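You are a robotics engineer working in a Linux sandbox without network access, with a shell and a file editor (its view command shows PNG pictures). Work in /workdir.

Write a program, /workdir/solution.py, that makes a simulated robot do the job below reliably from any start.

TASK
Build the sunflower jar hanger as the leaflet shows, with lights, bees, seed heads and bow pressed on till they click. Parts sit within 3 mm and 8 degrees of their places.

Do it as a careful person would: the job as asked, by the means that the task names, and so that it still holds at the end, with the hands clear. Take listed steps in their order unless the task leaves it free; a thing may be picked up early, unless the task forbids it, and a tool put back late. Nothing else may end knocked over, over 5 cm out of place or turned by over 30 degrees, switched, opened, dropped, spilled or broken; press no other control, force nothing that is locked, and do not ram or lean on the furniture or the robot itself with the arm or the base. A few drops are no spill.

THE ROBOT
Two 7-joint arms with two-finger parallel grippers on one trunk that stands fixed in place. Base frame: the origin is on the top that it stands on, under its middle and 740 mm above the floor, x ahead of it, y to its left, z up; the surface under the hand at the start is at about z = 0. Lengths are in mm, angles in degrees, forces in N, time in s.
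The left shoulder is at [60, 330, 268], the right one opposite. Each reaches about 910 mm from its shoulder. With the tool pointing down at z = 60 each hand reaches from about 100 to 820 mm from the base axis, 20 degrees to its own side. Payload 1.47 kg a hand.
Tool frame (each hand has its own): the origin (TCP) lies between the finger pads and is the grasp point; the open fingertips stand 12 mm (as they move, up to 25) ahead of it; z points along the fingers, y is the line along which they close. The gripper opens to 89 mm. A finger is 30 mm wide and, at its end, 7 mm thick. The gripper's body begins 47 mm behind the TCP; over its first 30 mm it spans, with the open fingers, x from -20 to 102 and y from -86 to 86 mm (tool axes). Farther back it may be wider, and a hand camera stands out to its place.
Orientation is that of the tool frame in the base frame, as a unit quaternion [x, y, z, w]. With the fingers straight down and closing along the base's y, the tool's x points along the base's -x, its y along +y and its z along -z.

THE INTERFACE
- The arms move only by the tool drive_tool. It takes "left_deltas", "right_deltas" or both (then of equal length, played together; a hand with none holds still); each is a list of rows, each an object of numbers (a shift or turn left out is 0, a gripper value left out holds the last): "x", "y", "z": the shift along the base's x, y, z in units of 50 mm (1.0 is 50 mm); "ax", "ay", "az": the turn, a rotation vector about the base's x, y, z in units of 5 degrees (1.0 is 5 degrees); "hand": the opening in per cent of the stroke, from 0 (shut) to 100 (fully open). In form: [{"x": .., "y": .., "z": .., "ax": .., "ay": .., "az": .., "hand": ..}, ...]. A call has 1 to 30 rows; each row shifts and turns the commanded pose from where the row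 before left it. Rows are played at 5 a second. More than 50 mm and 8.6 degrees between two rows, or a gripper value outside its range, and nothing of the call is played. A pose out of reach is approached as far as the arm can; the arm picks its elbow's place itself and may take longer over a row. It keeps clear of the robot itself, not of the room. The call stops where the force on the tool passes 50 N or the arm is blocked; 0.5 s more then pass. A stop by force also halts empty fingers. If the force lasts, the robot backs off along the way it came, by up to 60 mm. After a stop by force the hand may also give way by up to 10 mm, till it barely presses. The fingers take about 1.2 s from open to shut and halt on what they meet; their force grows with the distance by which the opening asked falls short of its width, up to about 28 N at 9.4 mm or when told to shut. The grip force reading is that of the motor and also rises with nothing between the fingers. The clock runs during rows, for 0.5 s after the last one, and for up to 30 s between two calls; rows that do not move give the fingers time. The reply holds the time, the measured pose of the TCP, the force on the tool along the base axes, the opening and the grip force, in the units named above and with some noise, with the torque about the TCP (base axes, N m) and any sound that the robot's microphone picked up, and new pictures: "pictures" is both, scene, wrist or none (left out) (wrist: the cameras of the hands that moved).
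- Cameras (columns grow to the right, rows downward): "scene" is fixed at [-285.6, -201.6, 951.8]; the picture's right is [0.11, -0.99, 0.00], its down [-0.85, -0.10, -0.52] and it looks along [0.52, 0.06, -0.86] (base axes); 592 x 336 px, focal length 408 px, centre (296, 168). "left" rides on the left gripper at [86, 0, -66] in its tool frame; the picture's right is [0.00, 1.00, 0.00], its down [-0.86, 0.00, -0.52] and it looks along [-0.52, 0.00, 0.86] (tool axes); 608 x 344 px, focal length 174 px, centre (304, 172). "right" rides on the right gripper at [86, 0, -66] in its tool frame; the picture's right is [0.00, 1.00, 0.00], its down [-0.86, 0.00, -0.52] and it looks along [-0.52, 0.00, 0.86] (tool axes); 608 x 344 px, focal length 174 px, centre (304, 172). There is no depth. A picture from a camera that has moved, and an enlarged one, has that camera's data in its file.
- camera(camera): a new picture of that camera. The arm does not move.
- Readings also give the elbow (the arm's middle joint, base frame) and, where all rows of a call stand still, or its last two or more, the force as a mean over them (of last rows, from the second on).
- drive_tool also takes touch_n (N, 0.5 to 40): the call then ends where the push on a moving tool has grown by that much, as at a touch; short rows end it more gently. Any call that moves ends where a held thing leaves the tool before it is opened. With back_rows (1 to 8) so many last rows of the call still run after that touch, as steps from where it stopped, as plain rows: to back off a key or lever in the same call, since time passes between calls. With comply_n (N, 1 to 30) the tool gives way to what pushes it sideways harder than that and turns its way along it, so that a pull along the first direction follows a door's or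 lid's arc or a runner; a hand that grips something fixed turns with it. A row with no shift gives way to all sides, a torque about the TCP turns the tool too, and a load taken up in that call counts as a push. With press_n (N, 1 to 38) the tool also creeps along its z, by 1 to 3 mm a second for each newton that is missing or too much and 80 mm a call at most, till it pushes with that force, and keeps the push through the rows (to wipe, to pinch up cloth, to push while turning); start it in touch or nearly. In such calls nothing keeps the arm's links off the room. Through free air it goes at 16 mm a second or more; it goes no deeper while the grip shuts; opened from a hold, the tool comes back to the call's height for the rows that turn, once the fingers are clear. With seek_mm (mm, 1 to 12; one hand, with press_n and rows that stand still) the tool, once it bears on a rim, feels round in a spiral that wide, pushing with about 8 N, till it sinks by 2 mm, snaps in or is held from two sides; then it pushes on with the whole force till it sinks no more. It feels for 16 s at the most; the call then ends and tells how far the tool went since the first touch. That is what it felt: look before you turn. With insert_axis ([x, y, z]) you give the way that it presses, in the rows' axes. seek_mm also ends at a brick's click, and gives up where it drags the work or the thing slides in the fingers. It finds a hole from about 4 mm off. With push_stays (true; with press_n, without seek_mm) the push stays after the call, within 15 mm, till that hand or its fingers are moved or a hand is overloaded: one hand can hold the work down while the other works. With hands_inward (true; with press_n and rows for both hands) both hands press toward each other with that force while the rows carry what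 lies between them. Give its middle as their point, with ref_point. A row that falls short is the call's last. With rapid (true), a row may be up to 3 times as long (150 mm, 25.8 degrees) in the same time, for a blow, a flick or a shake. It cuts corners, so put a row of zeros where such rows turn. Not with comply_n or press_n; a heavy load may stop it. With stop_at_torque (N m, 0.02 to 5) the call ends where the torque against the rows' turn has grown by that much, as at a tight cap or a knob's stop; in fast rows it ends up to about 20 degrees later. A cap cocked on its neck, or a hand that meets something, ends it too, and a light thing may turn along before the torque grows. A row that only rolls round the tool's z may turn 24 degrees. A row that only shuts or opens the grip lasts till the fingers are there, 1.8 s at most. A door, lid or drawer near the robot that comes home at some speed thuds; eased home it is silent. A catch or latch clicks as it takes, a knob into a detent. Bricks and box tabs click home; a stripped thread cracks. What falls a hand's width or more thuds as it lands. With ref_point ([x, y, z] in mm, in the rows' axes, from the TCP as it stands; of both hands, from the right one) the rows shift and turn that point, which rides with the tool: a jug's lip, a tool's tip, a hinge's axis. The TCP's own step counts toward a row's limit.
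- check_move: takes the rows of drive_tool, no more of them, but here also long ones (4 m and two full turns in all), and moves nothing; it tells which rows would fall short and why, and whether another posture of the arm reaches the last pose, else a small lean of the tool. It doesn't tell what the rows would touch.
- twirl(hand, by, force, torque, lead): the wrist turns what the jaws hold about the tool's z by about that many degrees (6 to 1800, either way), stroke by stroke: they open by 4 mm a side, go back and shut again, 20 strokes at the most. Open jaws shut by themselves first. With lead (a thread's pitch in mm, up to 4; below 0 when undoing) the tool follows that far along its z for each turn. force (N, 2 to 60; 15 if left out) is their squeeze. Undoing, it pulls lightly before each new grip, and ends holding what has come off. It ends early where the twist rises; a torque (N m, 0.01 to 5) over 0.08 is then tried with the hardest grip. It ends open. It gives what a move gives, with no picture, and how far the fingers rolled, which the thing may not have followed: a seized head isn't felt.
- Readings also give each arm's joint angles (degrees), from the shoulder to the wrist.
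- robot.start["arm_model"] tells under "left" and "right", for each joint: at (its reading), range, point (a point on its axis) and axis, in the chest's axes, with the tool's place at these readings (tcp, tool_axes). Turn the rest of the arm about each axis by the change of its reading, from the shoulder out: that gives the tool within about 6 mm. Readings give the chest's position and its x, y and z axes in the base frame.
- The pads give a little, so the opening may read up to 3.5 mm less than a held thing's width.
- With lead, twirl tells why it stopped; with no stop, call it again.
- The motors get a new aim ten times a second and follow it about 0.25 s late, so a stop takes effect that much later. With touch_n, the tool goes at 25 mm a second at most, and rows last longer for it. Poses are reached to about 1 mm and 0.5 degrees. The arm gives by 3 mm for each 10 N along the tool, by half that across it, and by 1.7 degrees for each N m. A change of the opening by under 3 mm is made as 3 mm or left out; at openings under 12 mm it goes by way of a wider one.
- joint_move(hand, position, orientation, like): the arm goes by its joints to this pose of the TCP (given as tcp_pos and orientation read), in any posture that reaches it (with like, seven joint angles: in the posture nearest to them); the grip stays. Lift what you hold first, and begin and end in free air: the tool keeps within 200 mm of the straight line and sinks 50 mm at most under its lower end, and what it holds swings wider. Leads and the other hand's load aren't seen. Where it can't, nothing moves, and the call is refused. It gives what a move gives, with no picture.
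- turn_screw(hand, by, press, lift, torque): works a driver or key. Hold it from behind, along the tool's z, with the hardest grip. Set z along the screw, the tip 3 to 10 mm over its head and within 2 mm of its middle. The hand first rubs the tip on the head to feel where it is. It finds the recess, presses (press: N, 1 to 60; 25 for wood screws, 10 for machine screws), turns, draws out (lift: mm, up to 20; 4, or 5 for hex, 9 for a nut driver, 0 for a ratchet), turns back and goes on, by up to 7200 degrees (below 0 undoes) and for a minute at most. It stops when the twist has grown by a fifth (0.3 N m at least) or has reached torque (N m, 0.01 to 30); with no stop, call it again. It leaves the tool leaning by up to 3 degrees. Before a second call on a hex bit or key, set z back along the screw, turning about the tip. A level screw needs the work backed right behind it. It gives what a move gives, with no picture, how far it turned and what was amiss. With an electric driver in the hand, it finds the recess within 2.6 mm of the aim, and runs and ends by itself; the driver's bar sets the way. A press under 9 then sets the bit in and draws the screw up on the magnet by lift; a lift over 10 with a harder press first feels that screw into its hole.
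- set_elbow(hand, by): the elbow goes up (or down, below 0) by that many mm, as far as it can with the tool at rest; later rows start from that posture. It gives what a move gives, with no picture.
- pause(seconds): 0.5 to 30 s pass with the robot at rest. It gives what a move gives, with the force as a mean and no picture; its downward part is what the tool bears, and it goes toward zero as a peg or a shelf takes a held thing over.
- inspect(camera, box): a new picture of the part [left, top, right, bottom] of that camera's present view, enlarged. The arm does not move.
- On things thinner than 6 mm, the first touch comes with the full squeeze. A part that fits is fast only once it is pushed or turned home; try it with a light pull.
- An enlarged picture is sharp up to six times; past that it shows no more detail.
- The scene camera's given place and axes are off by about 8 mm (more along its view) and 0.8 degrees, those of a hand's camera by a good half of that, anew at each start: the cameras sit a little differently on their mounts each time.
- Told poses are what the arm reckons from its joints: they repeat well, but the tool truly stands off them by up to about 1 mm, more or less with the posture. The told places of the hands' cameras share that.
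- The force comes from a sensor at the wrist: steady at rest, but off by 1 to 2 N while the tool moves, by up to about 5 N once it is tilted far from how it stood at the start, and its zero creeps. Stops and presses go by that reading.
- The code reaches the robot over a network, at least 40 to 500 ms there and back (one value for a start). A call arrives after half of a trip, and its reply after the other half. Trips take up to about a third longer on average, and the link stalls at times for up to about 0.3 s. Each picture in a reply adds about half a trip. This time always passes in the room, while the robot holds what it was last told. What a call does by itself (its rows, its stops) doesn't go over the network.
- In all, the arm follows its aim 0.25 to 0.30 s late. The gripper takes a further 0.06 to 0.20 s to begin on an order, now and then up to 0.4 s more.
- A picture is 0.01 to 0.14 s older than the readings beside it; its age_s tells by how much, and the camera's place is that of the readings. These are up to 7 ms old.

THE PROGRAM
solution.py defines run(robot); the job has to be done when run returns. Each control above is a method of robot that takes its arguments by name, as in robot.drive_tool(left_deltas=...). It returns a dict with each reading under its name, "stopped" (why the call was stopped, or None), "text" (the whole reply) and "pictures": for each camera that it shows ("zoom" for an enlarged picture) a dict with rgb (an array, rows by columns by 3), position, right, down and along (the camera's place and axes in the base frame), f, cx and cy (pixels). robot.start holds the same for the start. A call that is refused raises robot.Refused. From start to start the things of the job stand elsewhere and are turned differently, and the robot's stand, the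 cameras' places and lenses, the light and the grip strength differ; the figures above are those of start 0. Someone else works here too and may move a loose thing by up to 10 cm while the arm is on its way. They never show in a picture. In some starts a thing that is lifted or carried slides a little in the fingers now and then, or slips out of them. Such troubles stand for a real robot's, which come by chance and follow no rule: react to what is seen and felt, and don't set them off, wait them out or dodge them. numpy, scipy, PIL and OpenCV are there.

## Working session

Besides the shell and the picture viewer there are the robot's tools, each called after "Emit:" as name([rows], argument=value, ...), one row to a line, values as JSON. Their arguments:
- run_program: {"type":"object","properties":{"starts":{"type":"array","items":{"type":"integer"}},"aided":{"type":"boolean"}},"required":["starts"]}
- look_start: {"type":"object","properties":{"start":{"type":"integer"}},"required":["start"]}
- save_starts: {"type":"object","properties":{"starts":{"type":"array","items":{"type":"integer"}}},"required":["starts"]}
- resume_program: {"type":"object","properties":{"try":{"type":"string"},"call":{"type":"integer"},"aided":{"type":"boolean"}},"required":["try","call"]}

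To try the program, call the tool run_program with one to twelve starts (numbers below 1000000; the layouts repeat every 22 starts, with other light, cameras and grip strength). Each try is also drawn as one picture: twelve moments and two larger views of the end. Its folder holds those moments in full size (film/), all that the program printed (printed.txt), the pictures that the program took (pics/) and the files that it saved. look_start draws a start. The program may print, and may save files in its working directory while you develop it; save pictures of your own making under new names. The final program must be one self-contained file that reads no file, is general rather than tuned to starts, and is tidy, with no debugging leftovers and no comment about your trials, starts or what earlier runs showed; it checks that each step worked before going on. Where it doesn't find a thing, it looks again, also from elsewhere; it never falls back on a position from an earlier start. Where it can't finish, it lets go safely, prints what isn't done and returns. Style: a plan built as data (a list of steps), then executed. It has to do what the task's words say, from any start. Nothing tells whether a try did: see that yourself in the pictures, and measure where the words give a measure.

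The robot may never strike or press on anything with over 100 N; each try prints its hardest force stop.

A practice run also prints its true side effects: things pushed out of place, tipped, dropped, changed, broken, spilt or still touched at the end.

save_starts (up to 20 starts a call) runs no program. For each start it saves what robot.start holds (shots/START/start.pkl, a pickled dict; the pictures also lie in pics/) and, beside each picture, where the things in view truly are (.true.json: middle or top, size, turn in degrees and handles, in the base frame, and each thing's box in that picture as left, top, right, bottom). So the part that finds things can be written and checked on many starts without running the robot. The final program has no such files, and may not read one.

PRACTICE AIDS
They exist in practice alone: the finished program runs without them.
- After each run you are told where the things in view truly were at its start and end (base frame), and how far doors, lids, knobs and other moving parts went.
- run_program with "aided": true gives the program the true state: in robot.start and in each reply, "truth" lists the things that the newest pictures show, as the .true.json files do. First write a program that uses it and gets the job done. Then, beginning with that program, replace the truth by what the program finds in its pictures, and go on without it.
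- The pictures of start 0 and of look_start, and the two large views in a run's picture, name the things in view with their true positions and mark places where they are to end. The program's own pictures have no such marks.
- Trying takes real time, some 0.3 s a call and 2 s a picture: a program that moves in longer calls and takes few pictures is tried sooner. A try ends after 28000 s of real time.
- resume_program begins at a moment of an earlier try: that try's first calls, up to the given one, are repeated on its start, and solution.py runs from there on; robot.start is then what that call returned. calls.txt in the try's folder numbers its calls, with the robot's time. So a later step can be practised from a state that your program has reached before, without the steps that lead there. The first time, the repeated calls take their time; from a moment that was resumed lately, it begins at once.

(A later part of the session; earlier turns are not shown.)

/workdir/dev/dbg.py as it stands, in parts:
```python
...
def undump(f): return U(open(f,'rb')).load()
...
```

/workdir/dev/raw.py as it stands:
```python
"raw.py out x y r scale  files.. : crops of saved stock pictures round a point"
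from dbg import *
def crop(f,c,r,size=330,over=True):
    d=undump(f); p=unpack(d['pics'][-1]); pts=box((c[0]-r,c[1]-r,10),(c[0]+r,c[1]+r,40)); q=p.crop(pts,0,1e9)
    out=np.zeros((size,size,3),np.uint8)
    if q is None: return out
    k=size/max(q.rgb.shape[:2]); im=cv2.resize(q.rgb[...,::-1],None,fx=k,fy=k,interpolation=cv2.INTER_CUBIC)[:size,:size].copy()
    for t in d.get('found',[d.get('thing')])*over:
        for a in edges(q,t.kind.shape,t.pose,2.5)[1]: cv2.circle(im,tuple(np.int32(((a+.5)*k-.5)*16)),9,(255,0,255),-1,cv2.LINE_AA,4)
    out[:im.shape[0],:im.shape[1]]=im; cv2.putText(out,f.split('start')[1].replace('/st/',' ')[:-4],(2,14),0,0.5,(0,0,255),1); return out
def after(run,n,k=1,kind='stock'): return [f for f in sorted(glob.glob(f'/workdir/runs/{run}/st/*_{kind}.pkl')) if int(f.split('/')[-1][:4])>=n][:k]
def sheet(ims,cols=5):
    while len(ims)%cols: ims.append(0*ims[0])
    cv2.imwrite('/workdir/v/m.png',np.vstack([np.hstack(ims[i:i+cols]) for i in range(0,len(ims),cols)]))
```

```bash
cd /workdir; awk -F'[][ ]' '$2+0>=3380 && $2+0<=3850' runs/033_start17/trace.txt | cut -c1-230 | head -90
```

```text
[3392 3181s]   stock [369.0, -212.0] 444.0 cpu6 found ['small yellow ring[418.0, -432.0]', 'red seed head[276.0, -552.0]', 'bow[497.0, 32.0]'] unk 596 known 7
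[3392 3181s] PRINT large orange ring: no large orange ring can be found that a hand can take
[3392 3181s] TROUBLE Trouble no large orange ring can be found that a hand can take
[3392 3181s] PRINT Stopped the large orange ring can't be fitted
[3392 3181s] STEP small orange ring real 4245
[3392 3181s]  plan small orange ring cpu0 small orange ring@[372.3, -732.0, 6.0] y22.3 l0.0 right c2.3 tilt0 open 36 ease 0.0  
[3399 3198s]   stock [372.0, -732.0] 90.7 cpu1 found ['small orange ring@[375.3, -731.7, 6.0] y22.3 l0.0 T[377.0, -735.0, 6.0] y-157.0 tilt0 z[0.0, 12.0]'] unk 0 known 7
[3405 3207s]   picked w 24.2
[3410 3211s]   held q0.97 n 1 moved [-1.3, 0.9, 1.4, -0.3, 0.8, -0.2] w 24.2 small orange ring@[315.1, -291.6, 69.1] y90.1 l0.6 T[317.0, -292.0, 70.0] y-90.0 tilt0 z[63.0, 76.0]
[3411 3211s]   board q0.75 n 1 moved [-1.5, 0.4, -0.7] [-0.03, -0.0, -0.49]
[3414 3220s]   lower F 4 left 0.4 off [-0.3, 0.1] F [1.4, -1.8, 0.5]
[3414 3220s]   in True at [-0.3, 0.1, 0.4]
[3417 3221s]   sits small orange ring True q1.01 rel [-0.2, 0.3, 0.5, 0.1, 0.2, -0.1] small orange ring@[312.3, -293.1, 27.6] y89.8 l0.3 T[314.0, -293.0, 28.0] y-90.0 tilt0 z[22.0, 34.0]
[3423 3226s] PRINT small orange ring: the board can't be made out
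[3423 3226s] TROUBLE Trouble the board can't be made out
[3427 3229s] PRINT small orange ring: the board can't be made out
[3427 3229s] TROUBLE Trouble the board can't be made out
[3431 3232s] PRINT small orange ring: the board can't be made out
[3431 3232s] TROUBLE Trouble the board can't be made out
[3435 3235s] PRINT small orange ring: the board can't be made out
[3435 3235s] TROUBLE Trouble the board can't be made out
[3439 3239s] PRINT small orange ring: the board can't be made out
[3439 3239s] TROUBLE Trouble the board can't be made out
[3443 3242s] PRINT small orange ring: the board can't be made out
[3443 3242s] TROUBLE Trouble the board can't be made out
[3447 3245s] PRINT small orange ring: the board can't be made out
[3447 3245s] TROUBLE Trouble the board can't be made out
[3451 3249s] PRINT small orange ring: the board can't be made out
[3451 3249s] TROUBLE Trouble the board can't be made out
[3455 3252s] PRINT small orange ring: the board can't be made out
[3455 3252s] TROUBLE Trouble the board can't be made out
[3459 3255s] PRINT small orange ring: the board can't be made out
[3459 3255s] TROUBLE Trouble the board can't be made out
[3463 3258s] PRINT small orange ring: the board can't be made out
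[3463 3258s] TROUBLE Trouble the board can't be made out
[3467 3262s] PRINT small orange ring: the board can't be made out
[3467 3262s] TROUBLE Trouble the board can't be made out
[3467 3262s] PRINT Stopped the small orange ring can't be fitted
[3467 3262s] STEP large yellow ring real 4334
[3467 3262s]  plan large yellow ring cpu0 large yellow ring@[371.4, -573.9, 6.0] y21.7 l0.0 right c0.7 tilt0 open 36 ease 0.0  
[3473 3269s]   stock [371.0, -574.0] 94.7 cpu1 found ['large yellow ring@[373.1, -571.4, 6.0] y21.6 l0.0 T[375.0, -573.0, 6.0] y176.0 tilt0 z[0.0, 12.0]'] unk 0 known 6
[3479 3278s]   picked w 24.2
[3484 3284s]   held q0.89 n 1 moved [-1.0, 0.7, 0.8, -0.0, -0.5, -0.0] w 24.2 large yellow ring@[381.5, -204.3, 70.1] y51.3 l0.7 T[383.0, -205.0, 71.0] y-154.0 tilt1 z[64.0, 78.0]
[3485 3284s]   board q0.62 n 1 moved [-0.6, 0.8, -0.6] [-0.01, 0.01, 0.08]
[3488 3288s]   lower F 4 left 29.0 off [3.2, 1.7] F [1.1, -1.8, 2.4]
[3488 3288s] PRINT large yellow ring: something is in the way of the large yellow ring
[3488 3288s] TROUBLE Trouble something is in the way of the large yellow ring
[3493 3294s]   held q0.91 n 1 moved [1.2, -0.2, -1.4, 0.2, 5.5, 1.0] w 24.2 large yellow ring@[380.6, -204.6, 70.6] y127.4 l5.3 T[382.0, -204.0, 73.0] y-78.0 tilt6 z[61.0, 84.0]
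[3494 3294s]   board q0.63 n 1 moved [0.5, -1.3, 0.2] [-0.01, 0.1, -0.09]
[3497 3302s]   lower F 4 left -2.3 off [0.6, 0.3] F [2.0, -1.7, -0.1]
[3497 3302s]   in True at [0.6, 0.3, -2.3]
[3500 3303s]   sits large yellow ring True q0.94 rel [-0.7, -0.5, -2.0, -0.2, -0.1, -0.1] large yellow ring@[381.3, -205.9, 37.6] y128.3 l0.2 T[383.0, -205.0, 38.0] y-77.0 tilt0 z[32.0, 45.0]
[3506 3308s]   board q0.63 n 1 moved [-0.0, -0.1, 0.2] [-0.03, -0.02, -0.02]
[3507 3308s]   CHECK large yellow ring False q0.88 rel [0.8, -0.1, -4.0, -4.6, -1.0, -0.1] large yellow ring@[380.6, -206.6, 34.7] y-77.5 l4.8 T[382.0, -205.0, 35.0] y-77.0 tilt5 z[26.0, 45.0]
[3512 3313s] PRINT large yellow ring: the board can't be made out
[3512 3313s] TROUBLE Trouble the board can't be made out
[3516 3317s]   board q0.70 n 1 moved [0.2, 0.1, 0.0] [0.02, 0.07, 0.02]
[3517 3317s]   CHECK large yellow ring False q0.80 rel [0.2, 0.3, -3.8, -4.5, -0.8, -0.2] large yellow ring@[382.2, -206.2, 35.1] y-77.5 l4.6 T[382.0, -205.0, 35.0] y-77.0 tilt5 z[26.0, 45.0]
[3522 3323s]   board q0.65 n 1 moved [-0.5, 1.2, -0.2] [-0.03, -0.05, 0.19]
[3523 3323s]   CHECK large yellow ring False q0.95 rel [-0.5, 0.2, -3.5, -5.0, -0.6, -0.2] large yellow ring@[381.6, -204.4, 35.1] y-77.3 l5.0 T[382.0, -205.0, 35.0] y-77.0 tilt5 z[26.0, 45.0]
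[3527 3326s] PRINT large yellow ring: the board can't be made out
[3527 3326s] TROUBLE Trouble the board can't be made out
[3531 3330s] PRINT large yellow ring: the board can't be made out
[3531 3330s] TROUBLE Trouble the board can't be made out
[3535 3333s] PRINT large yellow ring: the board can't be made out
[3535 3333s] TROUBLE Trouble the board can't be made out
[3539 3336s] PRINT large yellow ring: the board can't be made out
[3539 3336s] TROUBLE Trouble the board can't be made out
[3543 3340s] PRINT large yellow ring: the board can't be made out
[3543 3340s] TROUBLE Trouble the board can't be made out
[3547 3343s] PRINT large yellow ring: the board can't be made out
[3547 3343s] TROUBLE Trouble the board can't be made out
[3551 3346s] PRINT large yellow ring: the board can't be made out
[3551 3346s] TROUBLE Trouble the board can't be made out
[3555 3350s] PRINT large yellow ring: the board can't be made out
[3555 3350s] TROUBLE Trouble the board can't be made out
[3559 3353s] PRINT large yellow ring: the board can't be made out
[3559 3353s] TROUBLE Trouble the board can't be made out
[3563 3356s] PRINT large yellow ring: the board can't be made out
[3563 3356s] TROUBLE Trouble the board can't be made out
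[3563 3356s] PRINT Stopped the large yellow ring can't be fitted
[3563 3356s] STEP small yellow ring real 4469
[3578 3362s]   stock [369.0, -212.0] 444.0 cpu11 found ['large yellow ring[379.0, -206.0]ASLANT', 'small orange ring[312.0, -293.0]', 'large orange ring[345.0, -226.0]ASLANT', 'small yellow ring[415.0, -429.0]', 'bow[493.0, 32.0]'
[3578 3362s]  plan small yellow ring cpu1 small orange ring@[311.8, -293.3, 30.1] y12.9 l1.1 right c4.1 tilt1 open 36 ease 0.0  -> [476.0, -546.0]
[3584 3379s]   stock [312.0, -293.0] 90.7 cpu2 found ['small orange ring@[314.0, -292.2, 28.4] y12.7 l0.4 T[314.0, -293.0, 28.0] y-90.0 tilt0 z[22.0, 34.0]'] unk 0 known 8
[3590 3390s]   picked w 24.2
[3594 3393s]   stock [476.0, -546.0] 120 cpu0 found [] unk 0 known 7
[3596 3399s]   lower F 2 left -0.1 off [0.3, -0.6] F [1.8, -1.9, -0.2]
[3599 3403s]  plan small yellow ring cpu0 small yellow ring@[415.5, -429.1, 6.0] y6.4 l0.0 right c1.6 tilt0 open 36 ease 0.0  
[3604 3407s]   stock [415.0, -429.0] 83.7 cpu1 found ['small yellow ring@[419.1, -426.9, 6.0] y6.1 l0.0 T[419.0, -429.0, 6.0] y-45.0 tilt0 z[0.0, 12.0]'] unk 0 known 8
```

```bash
cd /workdir; awk -F'[][ ]' '$2+0>=3604 && $2+0<=3900' runs/033_start17/trace.txt | cut -c1-260 | head -70; ls runs/033_start17/ov | awk -F_ '$1+0>3400 && $1+0<3900' | tr '\n' ' '
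```

```text
[3604 3407s]   stock [415.0, -429.0] 83.7 cpu1 found ['small yellow ring@[419.1, -426.9, 6.0] y6.1 l0.0 T[419.0, -429.0, 6.0] y-45.0 tilt0 z[0.0, 12.0]'] unk 0 known 8
[3610 3417s]   picked w 24.2
[3613 3420s] PRINT INJECT: small yellow ring seat tilt 0 at [316.0, -304.0, 120.0]
[3613 3420s] PRINT small yellow ring: injected
[3613 3420s] TROUBLE Dropped injected
[3629 3428s]   stock [305.0, -299.0] 444.0 cpu11 found ['large yellow ring[381.0, -207.0]ASLANT', 'large orange ring[346.0, -228.0]ASLANT', 'small orange ring[474.0, -552.0]', 'small yellow ring[334.0, -346.0]ASLANT', 'red seed head[276.0, -553.0]', 'bow[493.0
[3629 3428s]  plan small yellow ring cpu0 small yellow ring@[333.6, -346.0, 27.9] y18.8 l3.8 right c3.3 tilt10 open 36 ease 0.0  
[3635 3445s]   stock [334.0, -346.0] 83.7 cpu2 found ['small yellow ring@[334.7, -343.5, 27.8] y18.8 l0.7 T[336.0, -344.0, 18.0] y70.0 tilt180 z[12.0, 24.0]'] unk 0 known 8
[3641 3456s] PRINT small yellow ring: the fingers didn't close on the small yellow ring
[3641 3456s] TROUBLE Trouble the fingers didn't close on the small yellow ring
[3642 3457s]  plan small yellow ring cpu0 small yellow ring@[334.7, -343.5, 27.8] y18.8 l0.7 right c2.4 tilt1 open 36 ease 0.0  
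[3647 3461s]   stock [335.0, -344.0] 83.7 cpu2 found ['small yellow ring@[334.7, -342.7, 27.1] y18.6 l0.5 T[336.0, -344.0, 18.0] y70.0 tilt180 z[12.0, 24.0]'] unk 0 known 8
[3653 3471s] PRINT small yellow ring: the fingers didn't close on the small yellow ring
[3653 3471s] TROUBLE Trouble the fingers didn't close on the small yellow ring
[3654 3472s]  plan small yellow ring cpu0 small yellow ring@[334.7, -342.7, 27.1] y18.6 l0.5 right c2.2 tilt0 open 36 ease 0.0  
[3659 3476s]   stock [335.0, -343.0] 83.7 cpu2 found ['small yellow ring@[334.8, -342.8, 27.1] y18.7 l0.5 T[336.0, -344.0, 18.0] y70.0 tilt180 z[12.0, 24.0]'] unk 0 known 8
[3665 3486s] PRINT small yellow ring: the fingers didn't close on the small yellow ring
[3665 3486s] TROUBLE Trouble the fingers didn't close on the small yellow ring
[3666 3487s]  plan small yellow ring cpu0 small yellow ring@[334.8, -342.8, 27.1] y18.7 l0.5 right c2.2 tilt0 open 36 ease 0.0  
[3671 3491s]   stock [335.0, -343.0] 83.7 cpu2 found ['small yellow ring@[334.5, -342.5, 27.7] y18.7 l0.6 T[336.0, -344.0, 18.0] y70.0 tilt180 z[12.0, 24.0]'] unk 0 known 8
[3677 3502s] PRINT small yellow ring: the fingers didn't close on the small yellow ring
[3677 3502s] TROUBLE Trouble the fingers didn't close on the small yellow ring
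[3678 3503s]  plan small yellow ring cpu0 small yellow ring@[334.5, -342.5, 27.7] y18.7 l0.6 right c2.1 tilt1 open 36 ease 0.0  
[3683 3506s]   stock [334.0, -342.0] 83.7 cpu2 found ['small yellow ring@[334.5, -342.7, 27.1] y18.6 l0.5 T[336.0, -344.0, 18.0] y70.0 tilt180 z[12.0, 24.0]'] unk 0 known 8
[3689 3517s] PRINT small yellow ring: the fingers didn't close on the small yellow ring
[3689 3517s] TROUBLE Trouble the fingers didn't close on the small yellow ring
[3690 3518s]  plan small yellow ring cpu0 small yellow ring@[334.5, -342.7, 27.1] y18.6 l0.5 right c2.2 tilt0 open 36 ease 0.0  
[3695 3522s]   stock [334.0, -343.0] 83.7 cpu2 found ['small yellow ring@[334.6, -342.7, 27.1] y18.8 l0.5 T[336.0, -344.0, 18.0] y70.0 tilt180 z[12.0, 24.0]'] unk 0 known 8
[3701 3532s] PRINT small yellow ring: the fingers didn't close on the small yellow ring
[3701 3532s] TROUBLE Trouble the fingers didn't close on the small yellow ring
[3702 3533s]  plan small yellow ring cpu0 small yellow ring@[334.6, -342.7, 27.1] y18.8 l0.5 right c2.2 tilt1 open 36 ease 0.0  
[3707 3537s]   stock [335.0, -343.0] 83.7 cpu2 found ['small yellow ring@[334.7, -342.8, 27.0] y18.7 l0.4 T[336.0, -344.0, 18.0] y70.0 tilt180 z[12.0, 24.0]'] unk 0 known 8
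[3713 3547s] PRINT small yellow ring: the fingers didn't close on the small yellow ring
[3713 3547s] TROUBLE Trouble the fingers didn't close on the small yellow ring
[3714 3549s]  plan small yellow ring cpu0 small yellow ring@[334.7, -342.8, 27.0] y18.7 l0.4 right c2.2 tilt0 open 36 ease 0.0  
[3719 3552s]   stock [335.0, -343.0] 83.7 cpu2 found ['small yellow ring@[334.8, -342.9, 27.1] y18.6 l0.5 T[336.0, -344.0, 18.0] y70.0 tilt180 z[12.0, 24.0]'] unk 0 known 8
[3725 3563s] PRINT small yellow ring: the fingers didn't close on the small yellow ring
[3725 3563s] TROUBLE Trouble the fingers didn't close on the small yellow ring
[3726 3564s]  plan small yellow ring cpu0 small yellow ring@[334.8, -342.9, 27.1] y18.6 l0.5 right c2.2 tilt0 open 36 ease 0.0  
[3731 3568s]   stock [335.0, -343.0] 83.7 cpu2 found ['small yellow ring@[334.6, -342.7, 26.9] y18.7 l0.5 T[336.0, -344.0, 18.0] y70.0 tilt180 z[12.0, 24.0]'] unk 0 known 8
[3737 3578s] PRINT small yellow ring: the fingers didn't close on the small yellow ring
[3737 3578s] TROUBLE Trouble the fingers didn't close on the small yellow ring
[3738 3579s]  plan small yellow ring cpu0 small yellow ring@[334.6, -342.7, 26.9] y18.7 l0.5 right c2.2 tilt0 open 36 ease 0.0  
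[3743 3583s]   stock [335.0, -343.0] 83.7 cpu2 found ['small yellow ring@[334.6, -342.7, 27.1] y18.7 l0.7 T[336.0, -344.0, 18.0] y70.0 tilt180 z[12.0, 24.0]'] unk 0 known 8
[3749 3593s] PRINT small yellow ring: the fingers didn't close on the small yellow ring
[3749 3593s] TROUBLE Trouble the fingers didn't close on the small yellow ring
[3750 3594s]  plan small yellow ring cpu0 small yellow ring@[334.6, -342.7, 27.1] y18.7 l0.7 right c2.2 tilt1 open 36 ease 0.0  
[3755 3598s]   stock [335.0, -343.0] 83.7 cpu2 found ['small yellow ring@[334.4, -342.5, 27.4] y18.7 l0.5 T[336.0, -344.0, 18.0] y70.0 tilt180 z[12.0, 24.0]'] unk 0 known 8
[3761 3609s] PRINT small yellow ring: the fingers didn't close on the small yellow ring
[3761 3609s] TROUBLE Trouble the fingers didn't close on the small yellow ring
[3762 3610s] PRINT Stopped the small yellow ring can't be fitted
[3762 3610s] STEP red seed head real 4726
[3762 3610s]  plan red seed head cpu1 large yellow ring@[380.6, -206.9, 33.2] y-0.3 l4.5 right c3.0 tilt5 open 36 ease 0.0  -> [198.0, 35.0]
[3767 3616s]   stock [381.0, -207.0] 94.7 cpu4 found ['large yellow ring@[381.3, -203.4, 34.3] y-0.4 l5.0 T[382.0, -204.0, 35.0] y-77.0 tilt5 z[26.0, 45.0]', 'large orange ring@[346.8, -223.6, 22.8] y17.6 l7.0 T[347.0, -225.0, 24.0] y18.0 tilt8 z[11.0, 38.0]']
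[3773 3628s]   picked w 24.2
[3777 3631s]   stock [198.0, 35.0] 120 cpu6 found ['band@[146.8, 68.4, 16.3] y134.8 l0.5 T[148.0, 68.0, 18.0] y-45.0 tilt0 z[12.0, 23.0]', 'plate@[150.2, -8.8, 16.0] y-45.3 l0.8 T[152.0, -9.0, 17.0] y45.0 tilt0 z[12.0, 21.0]'] unk 1100 known 9
[3777 3631s] PRINT red seed head: the spot for the large yellow ring isn't free
[3777 3631s] TROUBLE Trouble the spot for the large yellow ring isn't free
[3781 3641s]   stock [534.0, 172.0] 120 cpu0 found [] unk 0 known 9
[3783 3647s]   lower F 2 left 0.0 off [0.3, 0.1] F [2.0, -1.5, 0.5]
[3786 3650s]  plan red seed head cpu1 large orange ring@[346.8, -223.6, 22.8] y17.6 l7.0 right c5.4 tilt7 open 36 ease 0.0  -> [627.0, -522.0]
[3791 3656s]   stock [347.0, -224.0] 102.6 cpu3 found [] unk 3057 known 9
[3791 3656s] PRINT red seed head: the large orange ring isn't where it was
[3791 3656s] TROUBLE Trouble the large orange ring isn't where it was
[3806 3664s]   stock [339.0, -210.0] 444.0 cpu37 found ['bee[288.0, -178.0]', 'small yellow ring[330.0, -127.0]ASLANT', 'band[149.0, 69.0]', 'plate[151.0, -7.0]', 'large orange ring[264.0, -46.0]ASLANT', 'bee[203.0, 38.0]', 'light[167.0, -71.0]', 'bee[198.0, -
[3806 3664s]  plan red seed head cpu0 red seed head@[275.8, -549.4, 6.0] y-1.5 l0.0 right c1.5 tilt0 open 48 ease 0.0  
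[3812 3702s]   stock [276.0, -549.0] 73.0 cpu1 found ['red seed head@[277.9, -547.2, 6.0] y-0.2 l0.0 '] unk 0 known 17
[3818 3712s]   picked w 35.5
[3823 3718s]   held q1.01 n 1 moved [0.3, 1.0, 0.1, -0.3, -0.0, -0.1] w 35.5 red seed head@[381.9, -205.7, 70.9] y59.9 l0.1 
[3824 3718s]   board q0.65 n 5 moved [-108.2, 200.3, -0.2] [0.01, 0.01, 44.78]
3410_held.jpg 3411_board.jpg 3417_sits.jpg 3423_sight_board_FAIL.jpg 3427_sight_board_FAIL.jpg 3431_sight_board_FAIL.jpg 3435_sight_board_FAIL.jpg 3439_sight_board_FAIL.jpg 3443_sight_board_FAIL.jpg 3447_sight_board_FAIL.jpg 3451_sight_board_FAIL.jpg 3455_sight_board_FAIL.jpg 3459_sight_board_FAIL.jpg 3463_sight_board_FAIL.jpg 3467_sight_board_FAIL.jpg 3473_stock.jpg 3484_held.jpg 3485_board.jpg 3493_held.jpg 3494_board.jpg 3500_sits.jpg 3506_board.jpg 3507_check.jpg 3512_sight_board_FAIL.jpg 3516_board.jpg 3517_check.jpg 3522_board.jpg 3523_check.jpg 3527_sight_board_FAIL.jpg 3531_sight_board_FAIL.jpg 3535_sight_board_FAIL.jpg 3539_sight_board_FAIL.jpg 3543_sight_board_FAIL.jpg 3547_sight_board_FAIL.jpg 3551_sight_board_FAIL.jpg 3555_sight_board_FAIL.jpg 3559_sight_board_FAIL.jpg 3563_sight_board_FAIL.jpg 3578_stock.jpg 3584_stock.jpg 3594_stock.jpg 3604_stock.jpg 3629_stock.jpg 3635_stock.jpg 3647_stock.jpg 3659_stock.jpg 3671_stock.jpg 3683_stock.jpg 3695_stock.jpg 3707_stock.jpg 3719_stock.jpg 3731_stock.jpg 3743_stock.jpg 3755_stock.jpg 3767_stock.jpg 3777_stock.jpg 3781_stock.jpg 3791_stock.jpg 3806_stock.jpg 3812_stock.jpg 3823_held.jpg 3824_board.jpg 3829_held.jpg 3830_board.jpg 3836_sits.jpg 3851_board.jpg 3852_check.jpg 3858_stock.jpg 3872_stock.jpg 3884_held.jpg 3885_board.jpg 3891_sits.jpg 
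```

```bash
cd /workdir; cat dev/build.py; python3 dev/build.py final; wc -l solution.py; cp solution.py dev/final_v1.py
```

```text
import glob,sys,shutil
s='\n\n'.join(open(f).read().rstrip('\n')+'\n' for f in sorted(glob.glob('/workdir/dev/src/*.py')))
open('/workdir/dev/main.py','w').write(s)
if 'final' in sys.argv: open('/workdir/solution.py','w').write(s)
2177 solution.py
```

Emit:
run_program(starts=[30,36,37])

```text
start 30: the program ran to its end; ended at 1387 s after 979 calls; force stops 0; side effects: none; picture: runs/034_start30/film.png
truly, at the start (base frame, mm): jar shaped board middle [322.0, -145.0, 27.0], turned -177.0 degrees; wooden leaf middle [279.0, -312.0, 5.0], turned 21.0 degrees; wooden leaf middle [445.0, -340.0, 5.0], turned -173.0 degrees; large orange petal ring middle [343.0, -429.0, 6.0], turned -86.0 degrees; large yellow petal ring middle [347.0, -702.0, 6.0], turned -177.0 degrees; small orange petal ring middle [482.0, -657.0, 6.0], turned 69.0 degrees; small yellow petal ring middle [482.0, -503.0, 6.0], turned 61.0 degrees; raffia band middle [376.0, 29.0, 6.0], turned -85.0 degrees; welcome plate middle [299.0, 117.0, 5.0], turned 9.0 degrees; peg light middle [461.0, 195.0, 6.0], turned 151.0 degrees; peg light middle [636.0, 60.0, 6.0], turned 8.0 degrees; peg light middle [482.0, 120.0, 6.0], turned 166.0 degrees; peg light middle [303.0, 174.0, 6.0], turned 87.0 degrees; resin bee middle [587.0, 104.0, 7.0], turned 62.0 degrees; resin bee middle [593.0, 245.0, 7.0], turned -125.0 degrees; resin bee middle [535.0, 70.0, 7.0], turned 64.0 degrees
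truly, at the end (base frame, mm): jar shaped board middle [325.0, -144.0, 27.0], turned -176.0 degrees; wooden leaf middle [278.0, -89.0, 17.0], turned 19.0 degrees; wooden leaf middle [193.0, -174.0, 17.0], turned 66.0 degrees; wooden leaf middle [252.0, -213.0, 17.0], turned 24.0 degrees; large orange petal ring middle [316.0, -181.0, 28.0], turned -48.0 degrees; large yellow petal ring middle [316.0, -181.0, 40.0], turned -115.0 degrees; small orange petal ring middle [224.0, -119.0, 28.0], turned 157.0 degrees; small yellow petal ring middle [224.0, -119.0, 40.0], turned 144.0 degrees; raffia band middle [455.0, -136.0, 18.0], turned -176.0 degrees; welcome plate middle [395.0, -87.0, 17.0], turned -86.0 degrees; peg light middle [286.0, -238.0, 21.0], turned 79.0 degrees; peg light middle [239.0, -62.0, 21.0], turned 78.0 degrees; peg light middle [377.0, -225.0, 21.0], turned 48.0 degrees; peg light middle [185.0, -233.0, 21.0], turned 48.0 degrees; resin bee middle [335.0, -104.0, 20.0], turned 4.0 degrees; resin bee middle [177.0, -77.0, 20.0], turned 4.0 degrees
leaf 1: the fingers didn't close on the leaf
leaf 1: the leaf isn't where it was
The jar hanger is built.

start 36: the program ran to its end; ended at 1466 s after 988 calls; force stops 0; side effects: none; picture: runs/034_start36/film.png
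truly, at the start (base frame, mm): jar shaped board middle [341.0, -189.0, 27.0], turned -89.0 degrees; wooden leaf middle [318.0, -415.0, 5.0], turned -99.0 degrees; wooden leaf middle [215.0, -412.0, 5.0], turned 18.0 degrees; large orange petal ring middle [304.0, -553.0, 6.0], turned 15.0 degrees; large yellow petal ring middle [455.0, -555.0, 6.0], turned -48.0 degrees; small orange petal ring middle [319.0, -741.0, 6.0], turned 89.0 degrees; small yellow petal ring middle [405.0, -429.0, 6.0], turned -84.0 degrees; raffia band middle [324.0, 25.0, 6.0], turned 81.0 degrees; welcome plate middle [299.0, 113.0, 5.0], turned -27.0 degrees; peg light middle [447.0, 22.0, 6.0], turned 101.0 degrees; peg light middle [497.0, -81.0, 6.0], turned 49.0 degrees; peg light middle [283.0, 311.0, 6.0], turned 172.0 degrees; peg light middle [399.0, 302.0, 6.0], turned 131.0 degrees; resin bee middle [592.0, 77.0, 7.0], turned -137.0 degrees; resin bee middle [497.0, 48.0, 7.0], turned 65.0 degrees; resin bee middle [533.0, 220.0, 7.0], turned 30.0 degrees
truly, at the end (base frame, mm): jar shaped board middle [343.0, -195.0, 27.0], turned -93.0 degrees; wooden leaf middle [283.0, -235.0, 17.0], turned -78.0 degrees; wooden leaf middle [403.0, -275.0, 17.0], turned -73.0 degrees; wooden leaf middle [358.0, -329.0, 17.0], turned -31.0 degrees; large orange petal ring middle [378.0, -208.0, 28.0], turned 85.0 degrees; large yellow petal ring middle [378.0, -208.0, 40.0], turned 25.0 degrees; small yellow petal ring middle [306.0, -292.0, 40.0], turned -56.0 degrees; raffia band middle [350.0, -65.0, 18.0], turned 87.0 degrees; welcome plate middle [295.0, -119.0, 17.0], turned -2.0 degrees; peg light middle [429.0, -152.0, 21.0], turned -139.0 degrees; peg light middle [415.0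, -344.0, 21.0], turned -136.0 degrees; peg light middle [258.0, -176.0, 21.0], turned -107.0 degrees; peg light middle [431.0, -245.0, 21.0], turned 164.0 degrees; peg light middle [251.0, -271.0, 21.0], turned 43.0 degrees; resin bee middle [304.0, -180.0, 20.0], turned 85.0 degrees; resin bee middle [360.0, -135.0, 20.0], turned 87.0 degrees
The jar hanger is built.

start 37: the program ran to its end; ended at 1417 s after 1104 calls; force stops 0; side effects: none; picture: runs/034_start37/film.png
truly, at the start (base frame, mm): jar shaped board middle [348.0, -207.0, 27.0], turned -89.0 degrees; wooden leaf middle [259.0, -733.0, 5.0], turned 2.0 degrees; wooden leaf middle [308.0, -646.0, 5.0], turned -174.0 degrees; wooden leaf middle [404.0, -593.0, 5.0], turned -51.0 degrees; large orange petal ring middle [94.0, -473.0, 6.0], turned 56.0 degrees; large yellow petal ring middle [441.0, -485.0, 6.0], turned 85.0 degrees; small orange petal ring middle [585.0, -600.0, 6.0], turned -109.0 degrees; small yellow petal ring middle [568.0, -708.0, 6.0], turned 94.0 degrees; raffia band middle [234.0, 13.0, 6.0], turned -90.0 degrees; welcome plate middle [130.0, -168.0, 5.0], turned -31.0 degrees; peg light middle [162.0, 337.0, 6.0], turned 99.0 degrees; peg light middle [485.0, 23.0, 6.0], turned 93.0 degrees; peg light middle [456.0, 86.0, 6.0], turned 153.0 degrees; peg light middle [298.0, 273.0, 6.0], turned 77.0 degrees; peg light middle [419.0, 290.0, 6.0], turned 118.0 degrees; resin bee middle [187.0, 136.0, 7.0], turned 137.0 degrees
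truly, at the end (base frame, mm): jar shaped board middle [354.0, -216.0, 27.0], turned -87.0 degrees; wooden leaf middle [383.0, -348.0, 17.0], turned -25.0 degrees; wooden leaf middle [422.0, -290.0, 17.0], turned -67.0 degrees; wooden leaf middle [299.0, -262.0, 17.0], turned -72.0 degrees; large orange petal ring middle [391.0, -225.0, 28.0], turned 143.0 degrees; large yellow petal ring middle [390.0, -225.0, 40.0], turned 129.0 degrees; small orange petal ring middle [327.0, -317.0, 28.0], turned -87.0 degrees; small yellow petal ring middle [327.0, -316.0, 40.0], turned 131.0 degrees; raffia band middle [349.0, -86.0, 18.0], turned -87.0 degrees; welcome plate middle [299.0, -145.0, 17.0], turned 3.0 degrees; peg light middle [270.0, -301.0, 21.0], turned -102.0 degrees; peg light middle [447.0, -257.0, 21.0], turned 104.0 degrees; peg light middle [436.0, -165.0, 21.0], turned 16.0 degrees; peg light middle [268.0, -205.0, 21.0], turned -45.0 degrees; peg light middle [441.0, -357.0, 21.0], turned -43.0 degrees; resin bee middle [285.0, -363.0, 20.0], turned 92.0 degrees
bee 3: the fingers didn't close on the bee
bee 3: the bee isn't where it was
light 2: the part slipped out of the fingers
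light 5: the light isn't where it was
The jar hanger is built.
```

View /workdir/runs/034_start36/film.png

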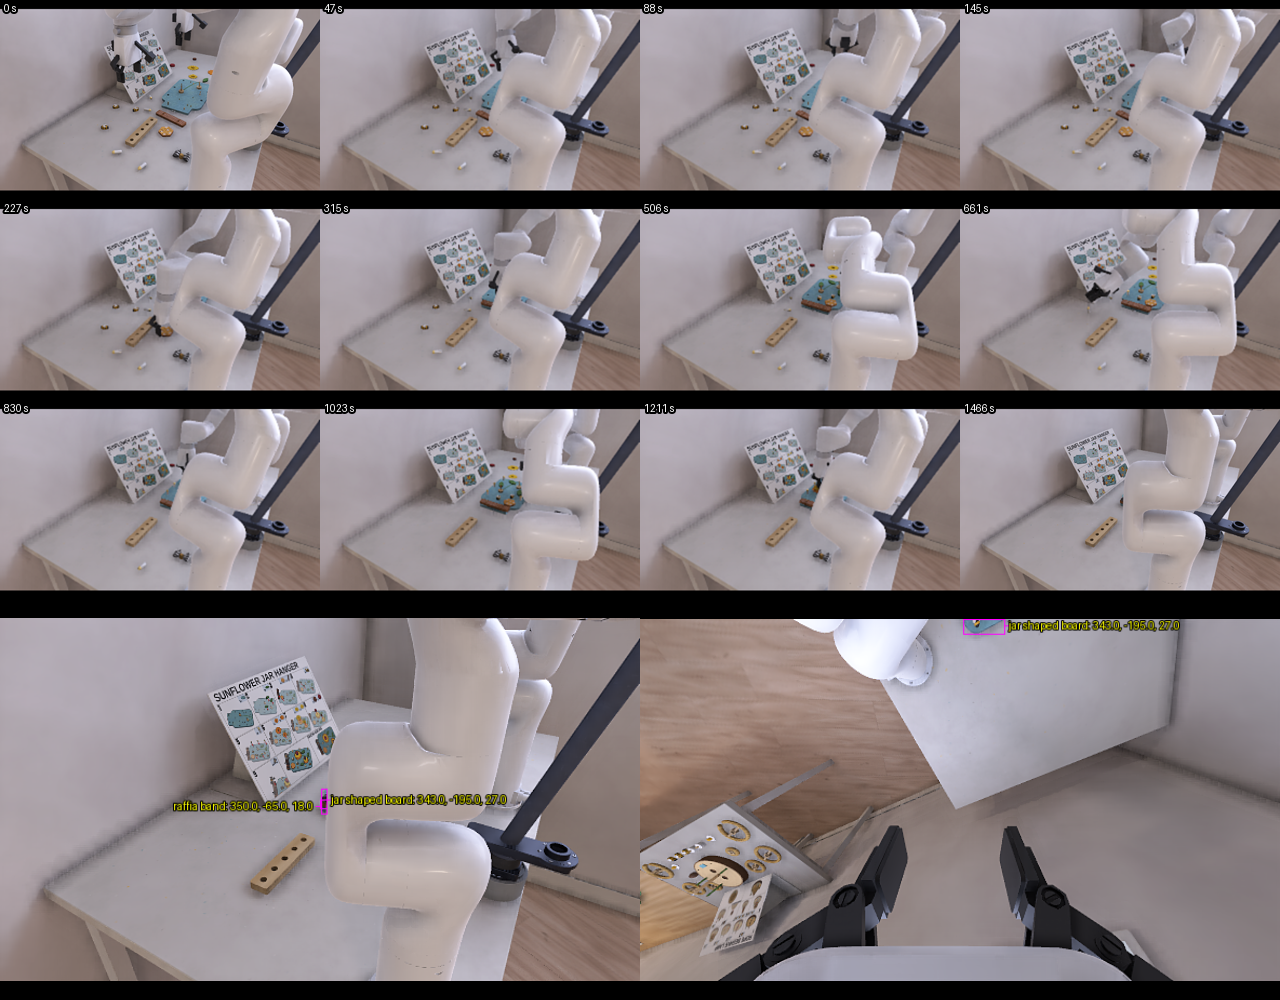

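```bash
cd /workdir; python3 dev/drops.py 033 | cut -c1-200 | head -90
```

```text
== 033_start10
   107 leaf 1 : DROP-seat P(z16 l0)> P(z4 l0)
   213 leaf 2 : DROP-lift P(z4 l0)
   276 leaf 3 : DROP-lift P(z4 l0)
   425 bee 1 : DROP-seat P(z19 l0)
   498 bee 2 : DROP-seat P(z7 l0)
   575 bee 3 : P(z10 l90)> P(z7 l0) DROP-seat P(z10 l90)> P(z7 l0)
   846 light 2 : P(z17 l0) DROP-seat P(z18 l89)> P(z6 l89)> SLIP P(z6 l89)> SLIP P(z6 l89)> P(z17 l0)
   1398 small yellow ring : DROP-seat P(z18 l0) shifted
   1474 red seed head : DROP-seat P(z6 l0)
== 033_start12
   57 leaf 1 : P(z4 l0) shifted DROP-seat P(z4 l0)> P(z4 l0)
   554 light 2 : SLIP P(z6 l89)> P(z17 l0) DROP-seat P(z29 l0) shifted
   689 light 3 : DROP-lift P(z6 l89)> P(z17 l0)
   1006 small yellow ring : DROP-seat P(z29 l4) noclose P(z29 l0) noclose P(z28 l1) noclose P(z28 l1) noclose P(z28 l1) noclose P(z28 l1) noclose P(z28 l0) noclose P(z28 l0) noclose P(z28 l0) noclose 
   1175 red seed head : DROP-seat P(z28 l4)> gone P(z29 l2)> noclose P(z29 l2)> gone P(z26 l8)> noroom P(z26 l13)> noclose P(z29 l8)> noclose P(z28 l10)> nodown P(z28 l10)> noclose P(z28 l22)> noclose
   1361 brown seed head : DROP-lift P(z6 l0)> gone P(z6 l0) shifted blocked+++ wontgo shifted nobring++ FAILED
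== 033_start17
   136 leaf 3 : P(z4 l0) DROP-seat P(z16 l0)
   269 raffia band : DROP-seat P(z23 l7)> P(z23 l5) gone P(z6 l0)
   430 bee 2 : DROP-seat P(z19 l29)> P(z7 l0) gone P(z7 l0)
   551 bee 3 : DROP-lift P(z10 l90)> P(z7 l0)
   1009 large orange ring : DROP-seat none+++++++++++++ NOTFOUND none+++++++++++++ NOTFOUND none+++++++++++++ NOTFOUND none+++++++++++++ NOTFOUND none+++++++++++++ NOTFOUND none+++++++++++++ NOTFOUND 
   3392 small orange ring : noboard+++++++++++ FAILED
   3467 large yellow ring : blocked noboard++++++++++ FAILED
   3563 small yellow ring : P(z6 l0) DROP-seat P(z28 l4) noclose P(z28 l1) noclose P(z27 l0) noclose P(z27 l0) noclose P(z28 l1) noclose P(z27 l0) noclose P(z27 l0) noclose P(z27 l0) noclose P(z27 l0)
   3762 red seed head : notfree P(z23 l7)> gone P(z6 l0) shifted
   3852 brown seed head : noclose P(z6 l0)
   3905 bow : P(z8 l0) noboard+ P(z8 l0)
== 033_start18
   138 leaf 2 : P(z4 l0) DROP-seat P(z16 l0)> P(z4 l0)
   294 welcome plate : noroom P(z15 l89)> P(z4 l0)
   567 light 2 : DROP-lift P(z6 l89)> P(z17 l0)
   894 small orange ring : DROP-seat P(z22 l9) shifted
   1010 small yellow ring : DROP-lift P(z6 l0)
   1073 red seed head : DROP-seat P(z22 l36) gone P(z26 l18) shifted wontgo nobring+++++++ FAILED
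   1191 brown seed head : DROP-seat P(z12 l6) gone P(z19 l10) shifted stopped++++++++ FAILED
== 033_start19
   137 leaf 3 : noclose P(z4 l0) gone P(z4 l0)
   205 welcome plate : gone P(z4 l0) DROP-lift P(z4 l0)
   333 bee 1 : DROP-lift P(z7 l0)
   403 bee 2 : DROP-seat P(z19 l0)> gone P(z22 l34)> P(z7 l0)
   500 bee 3 : NOTFOUND none++++++++++ P(z10 l90)>+ DROP-lift P(z10 l90)> P(z7 l0)
   998 light 1 : DROP-lift P(z6 l89)> P(z17 l0)
   1403 small orange ring : DROP-seat none+++++++++++++ NOTFOUND none+++++++++++++ NOTFOUND none+++++++++++++ NOTFOUND none+++++++++++++ NOTFOUND none+++++++++++++ NOTFOUND none+++++++++++++ NOTFOUND 
   3879 large yellow ring : DROP-lift P(z6 l0)
   3940 small yellow ring : DROP-lift P(z6 l0)
== 033_start7
   106 leaf 2 : DROP-lift stopped P(z4 l0)
   243 welcome plate : P(z15 l89)> P(z4 l0) DROP-lift P(z4 l0)
   344 raffia band : DROP-lift P(z6 l0)
   482 bee 3 : P(z7 l0) DROP-lift P(z7 l0) noroom P(z7 l0)
   589 light 1 : DROP-seat P(z6 l89)> P(z17 l0)
   823 light 4 : P(z17 l0) DROP-seat P(z18 l89)> P(z6 l89)> P(z17 l0)
   982 light 5 : noroom P(z18 l89)> noroom P(z18 l89)> noset+++++++++ FAILED
   1101 large orange ring : DROP-seat none++ P(z40 l35)
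   1303 red seed head : DROP-lift none+ stopped none+++++++++++++ NOTFOUND none+++++++++++++ NOTFOUND none+++++++++++++ NOTFOUND none+++++++++++++ NOTFOUND none+++++++++++++ NOTFOUND none+++++++++++++
```

```bash
cd /workdir; for f in runs/*/log.txt runs/034*/calls.txt; do grep -n "left the tool" $f | cut -c1-220 | sed "s|^|$(dirname $f | cut -d/ -f2) |"; done | head -60; head -5 runs/034_start37/calls.txt | cut -c1-200
```

```text
021_start5 1164:1162 1504.3 drive_tool {'right_deltas': (2, {'z': 0.28})} [439.9, -334.7, 65.8] q [23.7, -1.2, -26.6, 150.3, 15.2, 27.7, -76.3] F [0.5, -1.0, -0.7] w 0.0 stopped in row 1 (right hand): the held thing left the tool; 
024_start16 1049:1046 1352.5 drive_tool {'right_deltas': (1, {'hand': 16.873})} [251.0, 92.1, 34.2] q [60.4, 16.8, 7.9, 133.3, -33.4, 28.3, -84.3] F [-0.3, 0.5, 0.8] w 21.5 stopped in row 1 (right hand): the held thing left the tool
024_start16 1061:1058 1368.6 drive_tool {'right_deltas': (1, {'hand': 16.873})} [247.0, 94.8, 33.9] q [58.8, 16.9, 9.6, 133.6, -33.7, 27.5, -87.1] F [-0.5, -0.1, 0.9] w 16.3 stopped in row 1 (right hand): the held thing left the too
024_start5 468:466 623.0 joint_move {'hand': 'left', 'position': [501.0, 117.8, 87.4], 'like': [50.8, 33.8, -1.5, 110.0, -58.8, 79.3, 145.2]} [500.7, 128.9, 77.3] q [45.5, 21.6, -3.9, 123.2, -58.4, 56.7, 114.1] F [0.2, -1.2, -0.3] 
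024_start5 488:486 657.1 joint_move {'hand': 'left', 'position': [501.4, 118.5, 87.4], 'like': [69.6, 35.8, -23.4, 111.0, -48.9, 70.7, 139.9]} [493.0, 159.2, 77.6] q [56.8, 19.5, -19.9, 126.5, -48.6, 51.5, 97.2] F [-1.7, -2.4, -0.1
024_start5 1091:1086 1519.1 drive_tool {'left_deltas': (4, {'z': 0.3})} [583.6, 292.8, 91.1] q [-11.8, 21.4, 17.0, 114.1, -8.9, 45.8, 44.7] F [-0.7, -0.3, 0.5] w 15.6 stopped in row 4 (left hand): the held thing left the tool; the 
024_start5 1116:1111 1550.0 drive_tool {'left_deltas': (4, {'z': 0.3})} [579.0, 288.7, 91.8] q [-4.0, 19.7, 9.0, 115.7, -3.8, 44.6, 39.5] F [-0.7, 0.0, 0.7] w 14.8 stopped in row 4 (left hand): the held thing left the tool; the com
024_start5 1145:1140 1584.5 drive_tool {'left_deltas': (4, {'z': 0.3})} [571.5, 281.7, 80.4] q [5.2, 19.7, 0.2, 117.6, 0.0, 42.7, -148.3] F [-0.4, 0.0, 0.2] w 14.4 stopped in row 4 (left hand): the held thing left the tool; the com
024_start5 1174:1169 1616.4 drive_tool {'left_deltas': (4, {'z': 0.3})} [574.2, 282.3, 72.3] q [10.9, 21.1, -5.8, 117.3, 3.1, 41.6, -148.9] F [-0.4, -0.1, 0.2] w 14.8 stopped in row 3 (left hand): the held thing left the tool; the 
024_start5 1205:1200 1655.2 drive_tool {'left_deltas': (4, {'z': 0.3})} [577.0, 279.8, 84.7] q [-6.3, 20.5, 12.5, 116.2, -6.7, 43.7, 40.0] F [-0.3, -0.2, 0.7] w 15.6 stopped in row 4 (left hand): the held thing left the tool; the c
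026_start10 962:957 1084.7 drive_tool {'left_deltas': (3, {'z': 0.266})} [192.7, -342.0, 100.3] q [74.2, 35.6, 4.5, 99.0, 13.8, 20.7, 151.0] F [-0.3, -0.3, 0.5] w 0.0 stopped in row 3 (left hand): the held thing left the tool; the c
026_start18 254:253 318.4 drive_tool {'left_deltas': (4, {'z': 0.28})} [111.4, 617.3, 64.3] q [-133.3, 39.1, 38.0, 117.2, 5.3, 89.1, -151.5] F [0.1, 1.0, -3.3] w 0.0 stopped in row 3 (left hand): the held thing left the tool; the co
026_start2 1219:1217 1506.4 drive_tool {'right_deltas': (2, {'z': 0.159})} [380.8, -54.8, 75.6] q [30.5, 5.9, 9.9, 138.4, -1.0, 35.5, 40.6] F [0.2, 0.1, 0.2] w 0.0 stopped in row 1 (right hand): the held thing left the tool; the co
026_start3 595:593 743.6 joint_move {'hand': 'right', 'position': [327.8, 168.3, 139.1], 'like': [53.8, 23.8, 9.2, 100.8, -4.4, 56.2, 124.0]} [327.7, 168.9, 139.3] q [53.8, 23.8, 9.1, 100.7, -4.3, 56.2, 124.0] F [0.3, -0.1, 0.4] w 
031_start1 258:257 334.3 joint_move {'hand': 'left', 'position': [254.5, -108.9, 95.5], 'like': [57.3, 12.8, 9.0, 124.7, -2.9, 42.7, 4.6]} [405.0, 38.8, 87.4] q [36.0, 9.1, 4.3, 131.3, -1.4, 39.7, 91.1] F [-1.0, 0.1, -0.7] w 21.7 s
031_start1 778:777 1118.8 joint_move {'hand': 'left', 'position': [494.1, 184.6, 73.5], 'like': [38.7, 28.2, -3.5, 111.3, -37.7, 71.6, 59.7]} [494.2, 184.7, 72.6] q [35.6, 23.7, -3.0, 116.0, -35.4, 64.1, 48.5] F [0.5, 0.5, 0.8] w 0
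031_start10 284:284 325.7 drive_tool {'left_deltas': (4, {'z': 0.3})} [250.3, 37.2, 85.9] q [77.2, -8.7, -20.7, 152.4, -5.4, 35.9, 78.7] F [0.0, 0.3, -0.2] w 0.0 stopped in row 4 (left hand): the held thing left the tool; the comman
031_start10 346:346 400.2 drive_tool {'left_deltas': (3, {'x': 0.004, 'y': -0.002, 'z': -0.286, 'ax': 0.001, 'ay': 0.015, 'az': 0.001}), 'touch_n': 8} [326.0, -133.4, 71.7] q [61.3, 23.9, -1.4, 112.9, 1.4, 43.0, 144.5] F [0.3, 0.1, 
031_start10 376:376 435.4 drive_tool {'left_deltas': (4, {'z': 0.3})} [452.5, -2.2, 87.3] q [45.9, 18.9, -5.8, 117.6, 2.3, 43.2, 114.2] F [0.3, 0.1, 0.0] w 0.0 stopped in row 4 (left hand): the held thing left the tool; the comman 
031_start18 121:121 142.3 drive_tool {'right_deltas': (3, {'x': 0.003, 'y': 0.0, 'z': -0.261, 'ax': -0.008, 'ay': -0.003, 'az': 0.0}), 'touch_n': 8} [267.6, 198.1, 65.8] q [67.0, 29.9, 1.7, 104.3, -1.0, 45.7, 42.6] F [-0.1, -0.5, 0.
031_start2 152:152 166.2 drive_tool {'right_deltas': (4, {'z': 0.3})} [309.9, -529.8, 86.6] q [-42.2, -14.1, 3.7, 158.1, 1.8, 35.9, -12.5] F [-0.1, 0.2, 0.4] w 0.0 stopped in row 4 (right hand): the held thing left the tool; the co
031_start21 545:545 710.2 joint_move {'hand': 'left', 'position': [251.0, -83.5, 269.1], 'like': [54.7, 9.9, -2.6, 99.6, 24.5, 90.9, -132.0]} [202.2, -72.0, 87.0] q [12.1, 27.2, 32.9, 128.6, 53.0, 64.6, -145.4] F [0.0, 0.4, 0.3] w 0
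031_start21 1041:1041 1399.5 drive_tool {'right_deltas': (3, {'x': -0.001, 'y': -0.001, 'z': -0.282, 'ax': 0.012, 'ay': 0.003, 'az': 0.002}), 'touch_n': 8} [407.9, -83.6, 80.7] q [37.4, 5.7, -1.8, 137.3, -0.6, 36.9, 38.4] F [0.5, -0
033_start10 945:941 1203.9 drive_tool {'right_deltas': (4, {'z': 0.3})} [187.9, 56.5, 89.7] q [61.2, 1.6, 19.7, 142.7, -41.8, 40.0, -64.3] F [-0.5, 0.4, -0.1] w 0.0 stopped in row 4 (right hand): the held thing left the tool; the co
033_start10 980:976 1249.5 drive_tool {'right_deltas': (7, {'x': -0.0, 'y': -0.001, 'z': -0.177, 'ax': -0.001, 'ay': -0.003, 'az': 0.005}), 'touch_n': 5} [460.4, -29.4, 61.9] q [-47.0, 56.0, 68.4, 134.5, 55.0, 16.2, -138.6] F [0.1, 
033_start12 570:568 701.1 joint_move {'hand': 'left', 'position': [467.7, 174.6, 74.4], 'like': [-15.4, 14.0, 19.9, 134.6, 54.7, 48.5, -41.6]} [467.5, 174.9, 73.7] q [-14.5, 13.9, 19.1, 134.7, 55.1, 48.5, -41.7] F [0.2, -0.5, 0.7] w
1 5.8 s joint_move
2 7.5 s joint_move
3 8.5 s pause
4 8.6 s camera
5 9.4 s inspect
```

```bash
cd /workdir/dev; cat > t_v.py <<'E'
from raw import *
ims=[]
for run,n,c in [('033_start17',3629,(336,-344)),('033_start17',3635,(336,-344)),('033_start17',3647,(336,-344)),('033_start17',3604,(419,-429)),('033_start17',3578,(419,-429))]:
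    ims.append(crop(after(run,n)[0],c,36,over=False))
import re
for run,n in [('033_start12',1025),('033_start12',1040)]:
    f=after(run,n)[0]; d=undump(f); t=[t for t in d['found'] if 'small yellow' in t.kind.name][0]; ims.append(crop(f,t.middle,36,over=False))
for run,n,c in [('033_start17',1030,(347,-225)),('033_start17',1050,(347,-225)),('033_start17',3767,(347,-225))]:
    ims.append(crop(after(run,n)[0],c,70,over=False))
sheet(ims)
E
python3 t_v.py; grep -n "INJECT" ../runs/033_start17/trace.txt ../runs/033_start19/trace.txt | cut -c1-150
```

```text
../runs/033_start17/trace.txt:34:[187 194s] PRINT INJECT: leaf seat tilt 0 at [323.0, -236.0, 82.0]
../runs/033_start17/trace.txt:63:[284 305s] PRINT INJECT: band seat tilt 0 at [356.0, -71.0, 88.0]
../runs/033_start17/trace.txt:106:[447 507s] PRINT INJECT: bee seat tilt 0 at [307.0, -182.0, 82.0]
../runs/033_start17/trace.txt:136:[564 648s] PRINT INJECT: bee lift tilt 0 at [262.0, 233.0, 91.0]
../runs/033_start17/trace.txt:263:[1029 1267s] PRINT INJECT: large orange ring seat tilt 0 at [368.0, -208.0, 94.0]
../runs/033_start17/trace.txt:685:[3613 3420s] PRINT INJECT: small yellow ring seat tilt 0 at [316.0, -304.0, 120.0]
../runs/033_start19/trace.txt:55:[258 363s] PRINT INJECT: plate lift tilt 0 at [614.0, 133.0, 84.0]
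../runs/033_start19/trace.txt:83:[346 489s] PRINT INJECT: bee lift tilt 0 at [427.0, 94.0, 87.0]
../runs/033_start19/trace.txt:104:[418 595s] PRINT INJECT: bee seat tilt 0 at [290.0, -188.0, 83.0]
../runs/033_start19/trace.txt:190:[904 1184s] PRINT INJECT: bee lift tilt 0 at [560.0, 78.0, 90.0]
../runs/033_start19/trace.txt:216:[1011 1339s] PRINT INJECT: light lift tilt 0 at [414.0, 56.0, 90.0]
../runs/033_start19/trace.txt:334:[1420 1986s] PRINT INJECT: small orange ring seat tilt 0 at [278.0, -321.0, 96.0]
../runs/033_start19/trace.txt:672:[3894 4545s] PRINT INJECT: large yellow ring lift tilt 0 at [618.0, -474.0, 90.0]
../runs/033_start19/trace.txt:689:[3953 4631s] PRINT INJECT: small yellow ring lift tilt 0 at [464.0, -531.0, 90.0]
```

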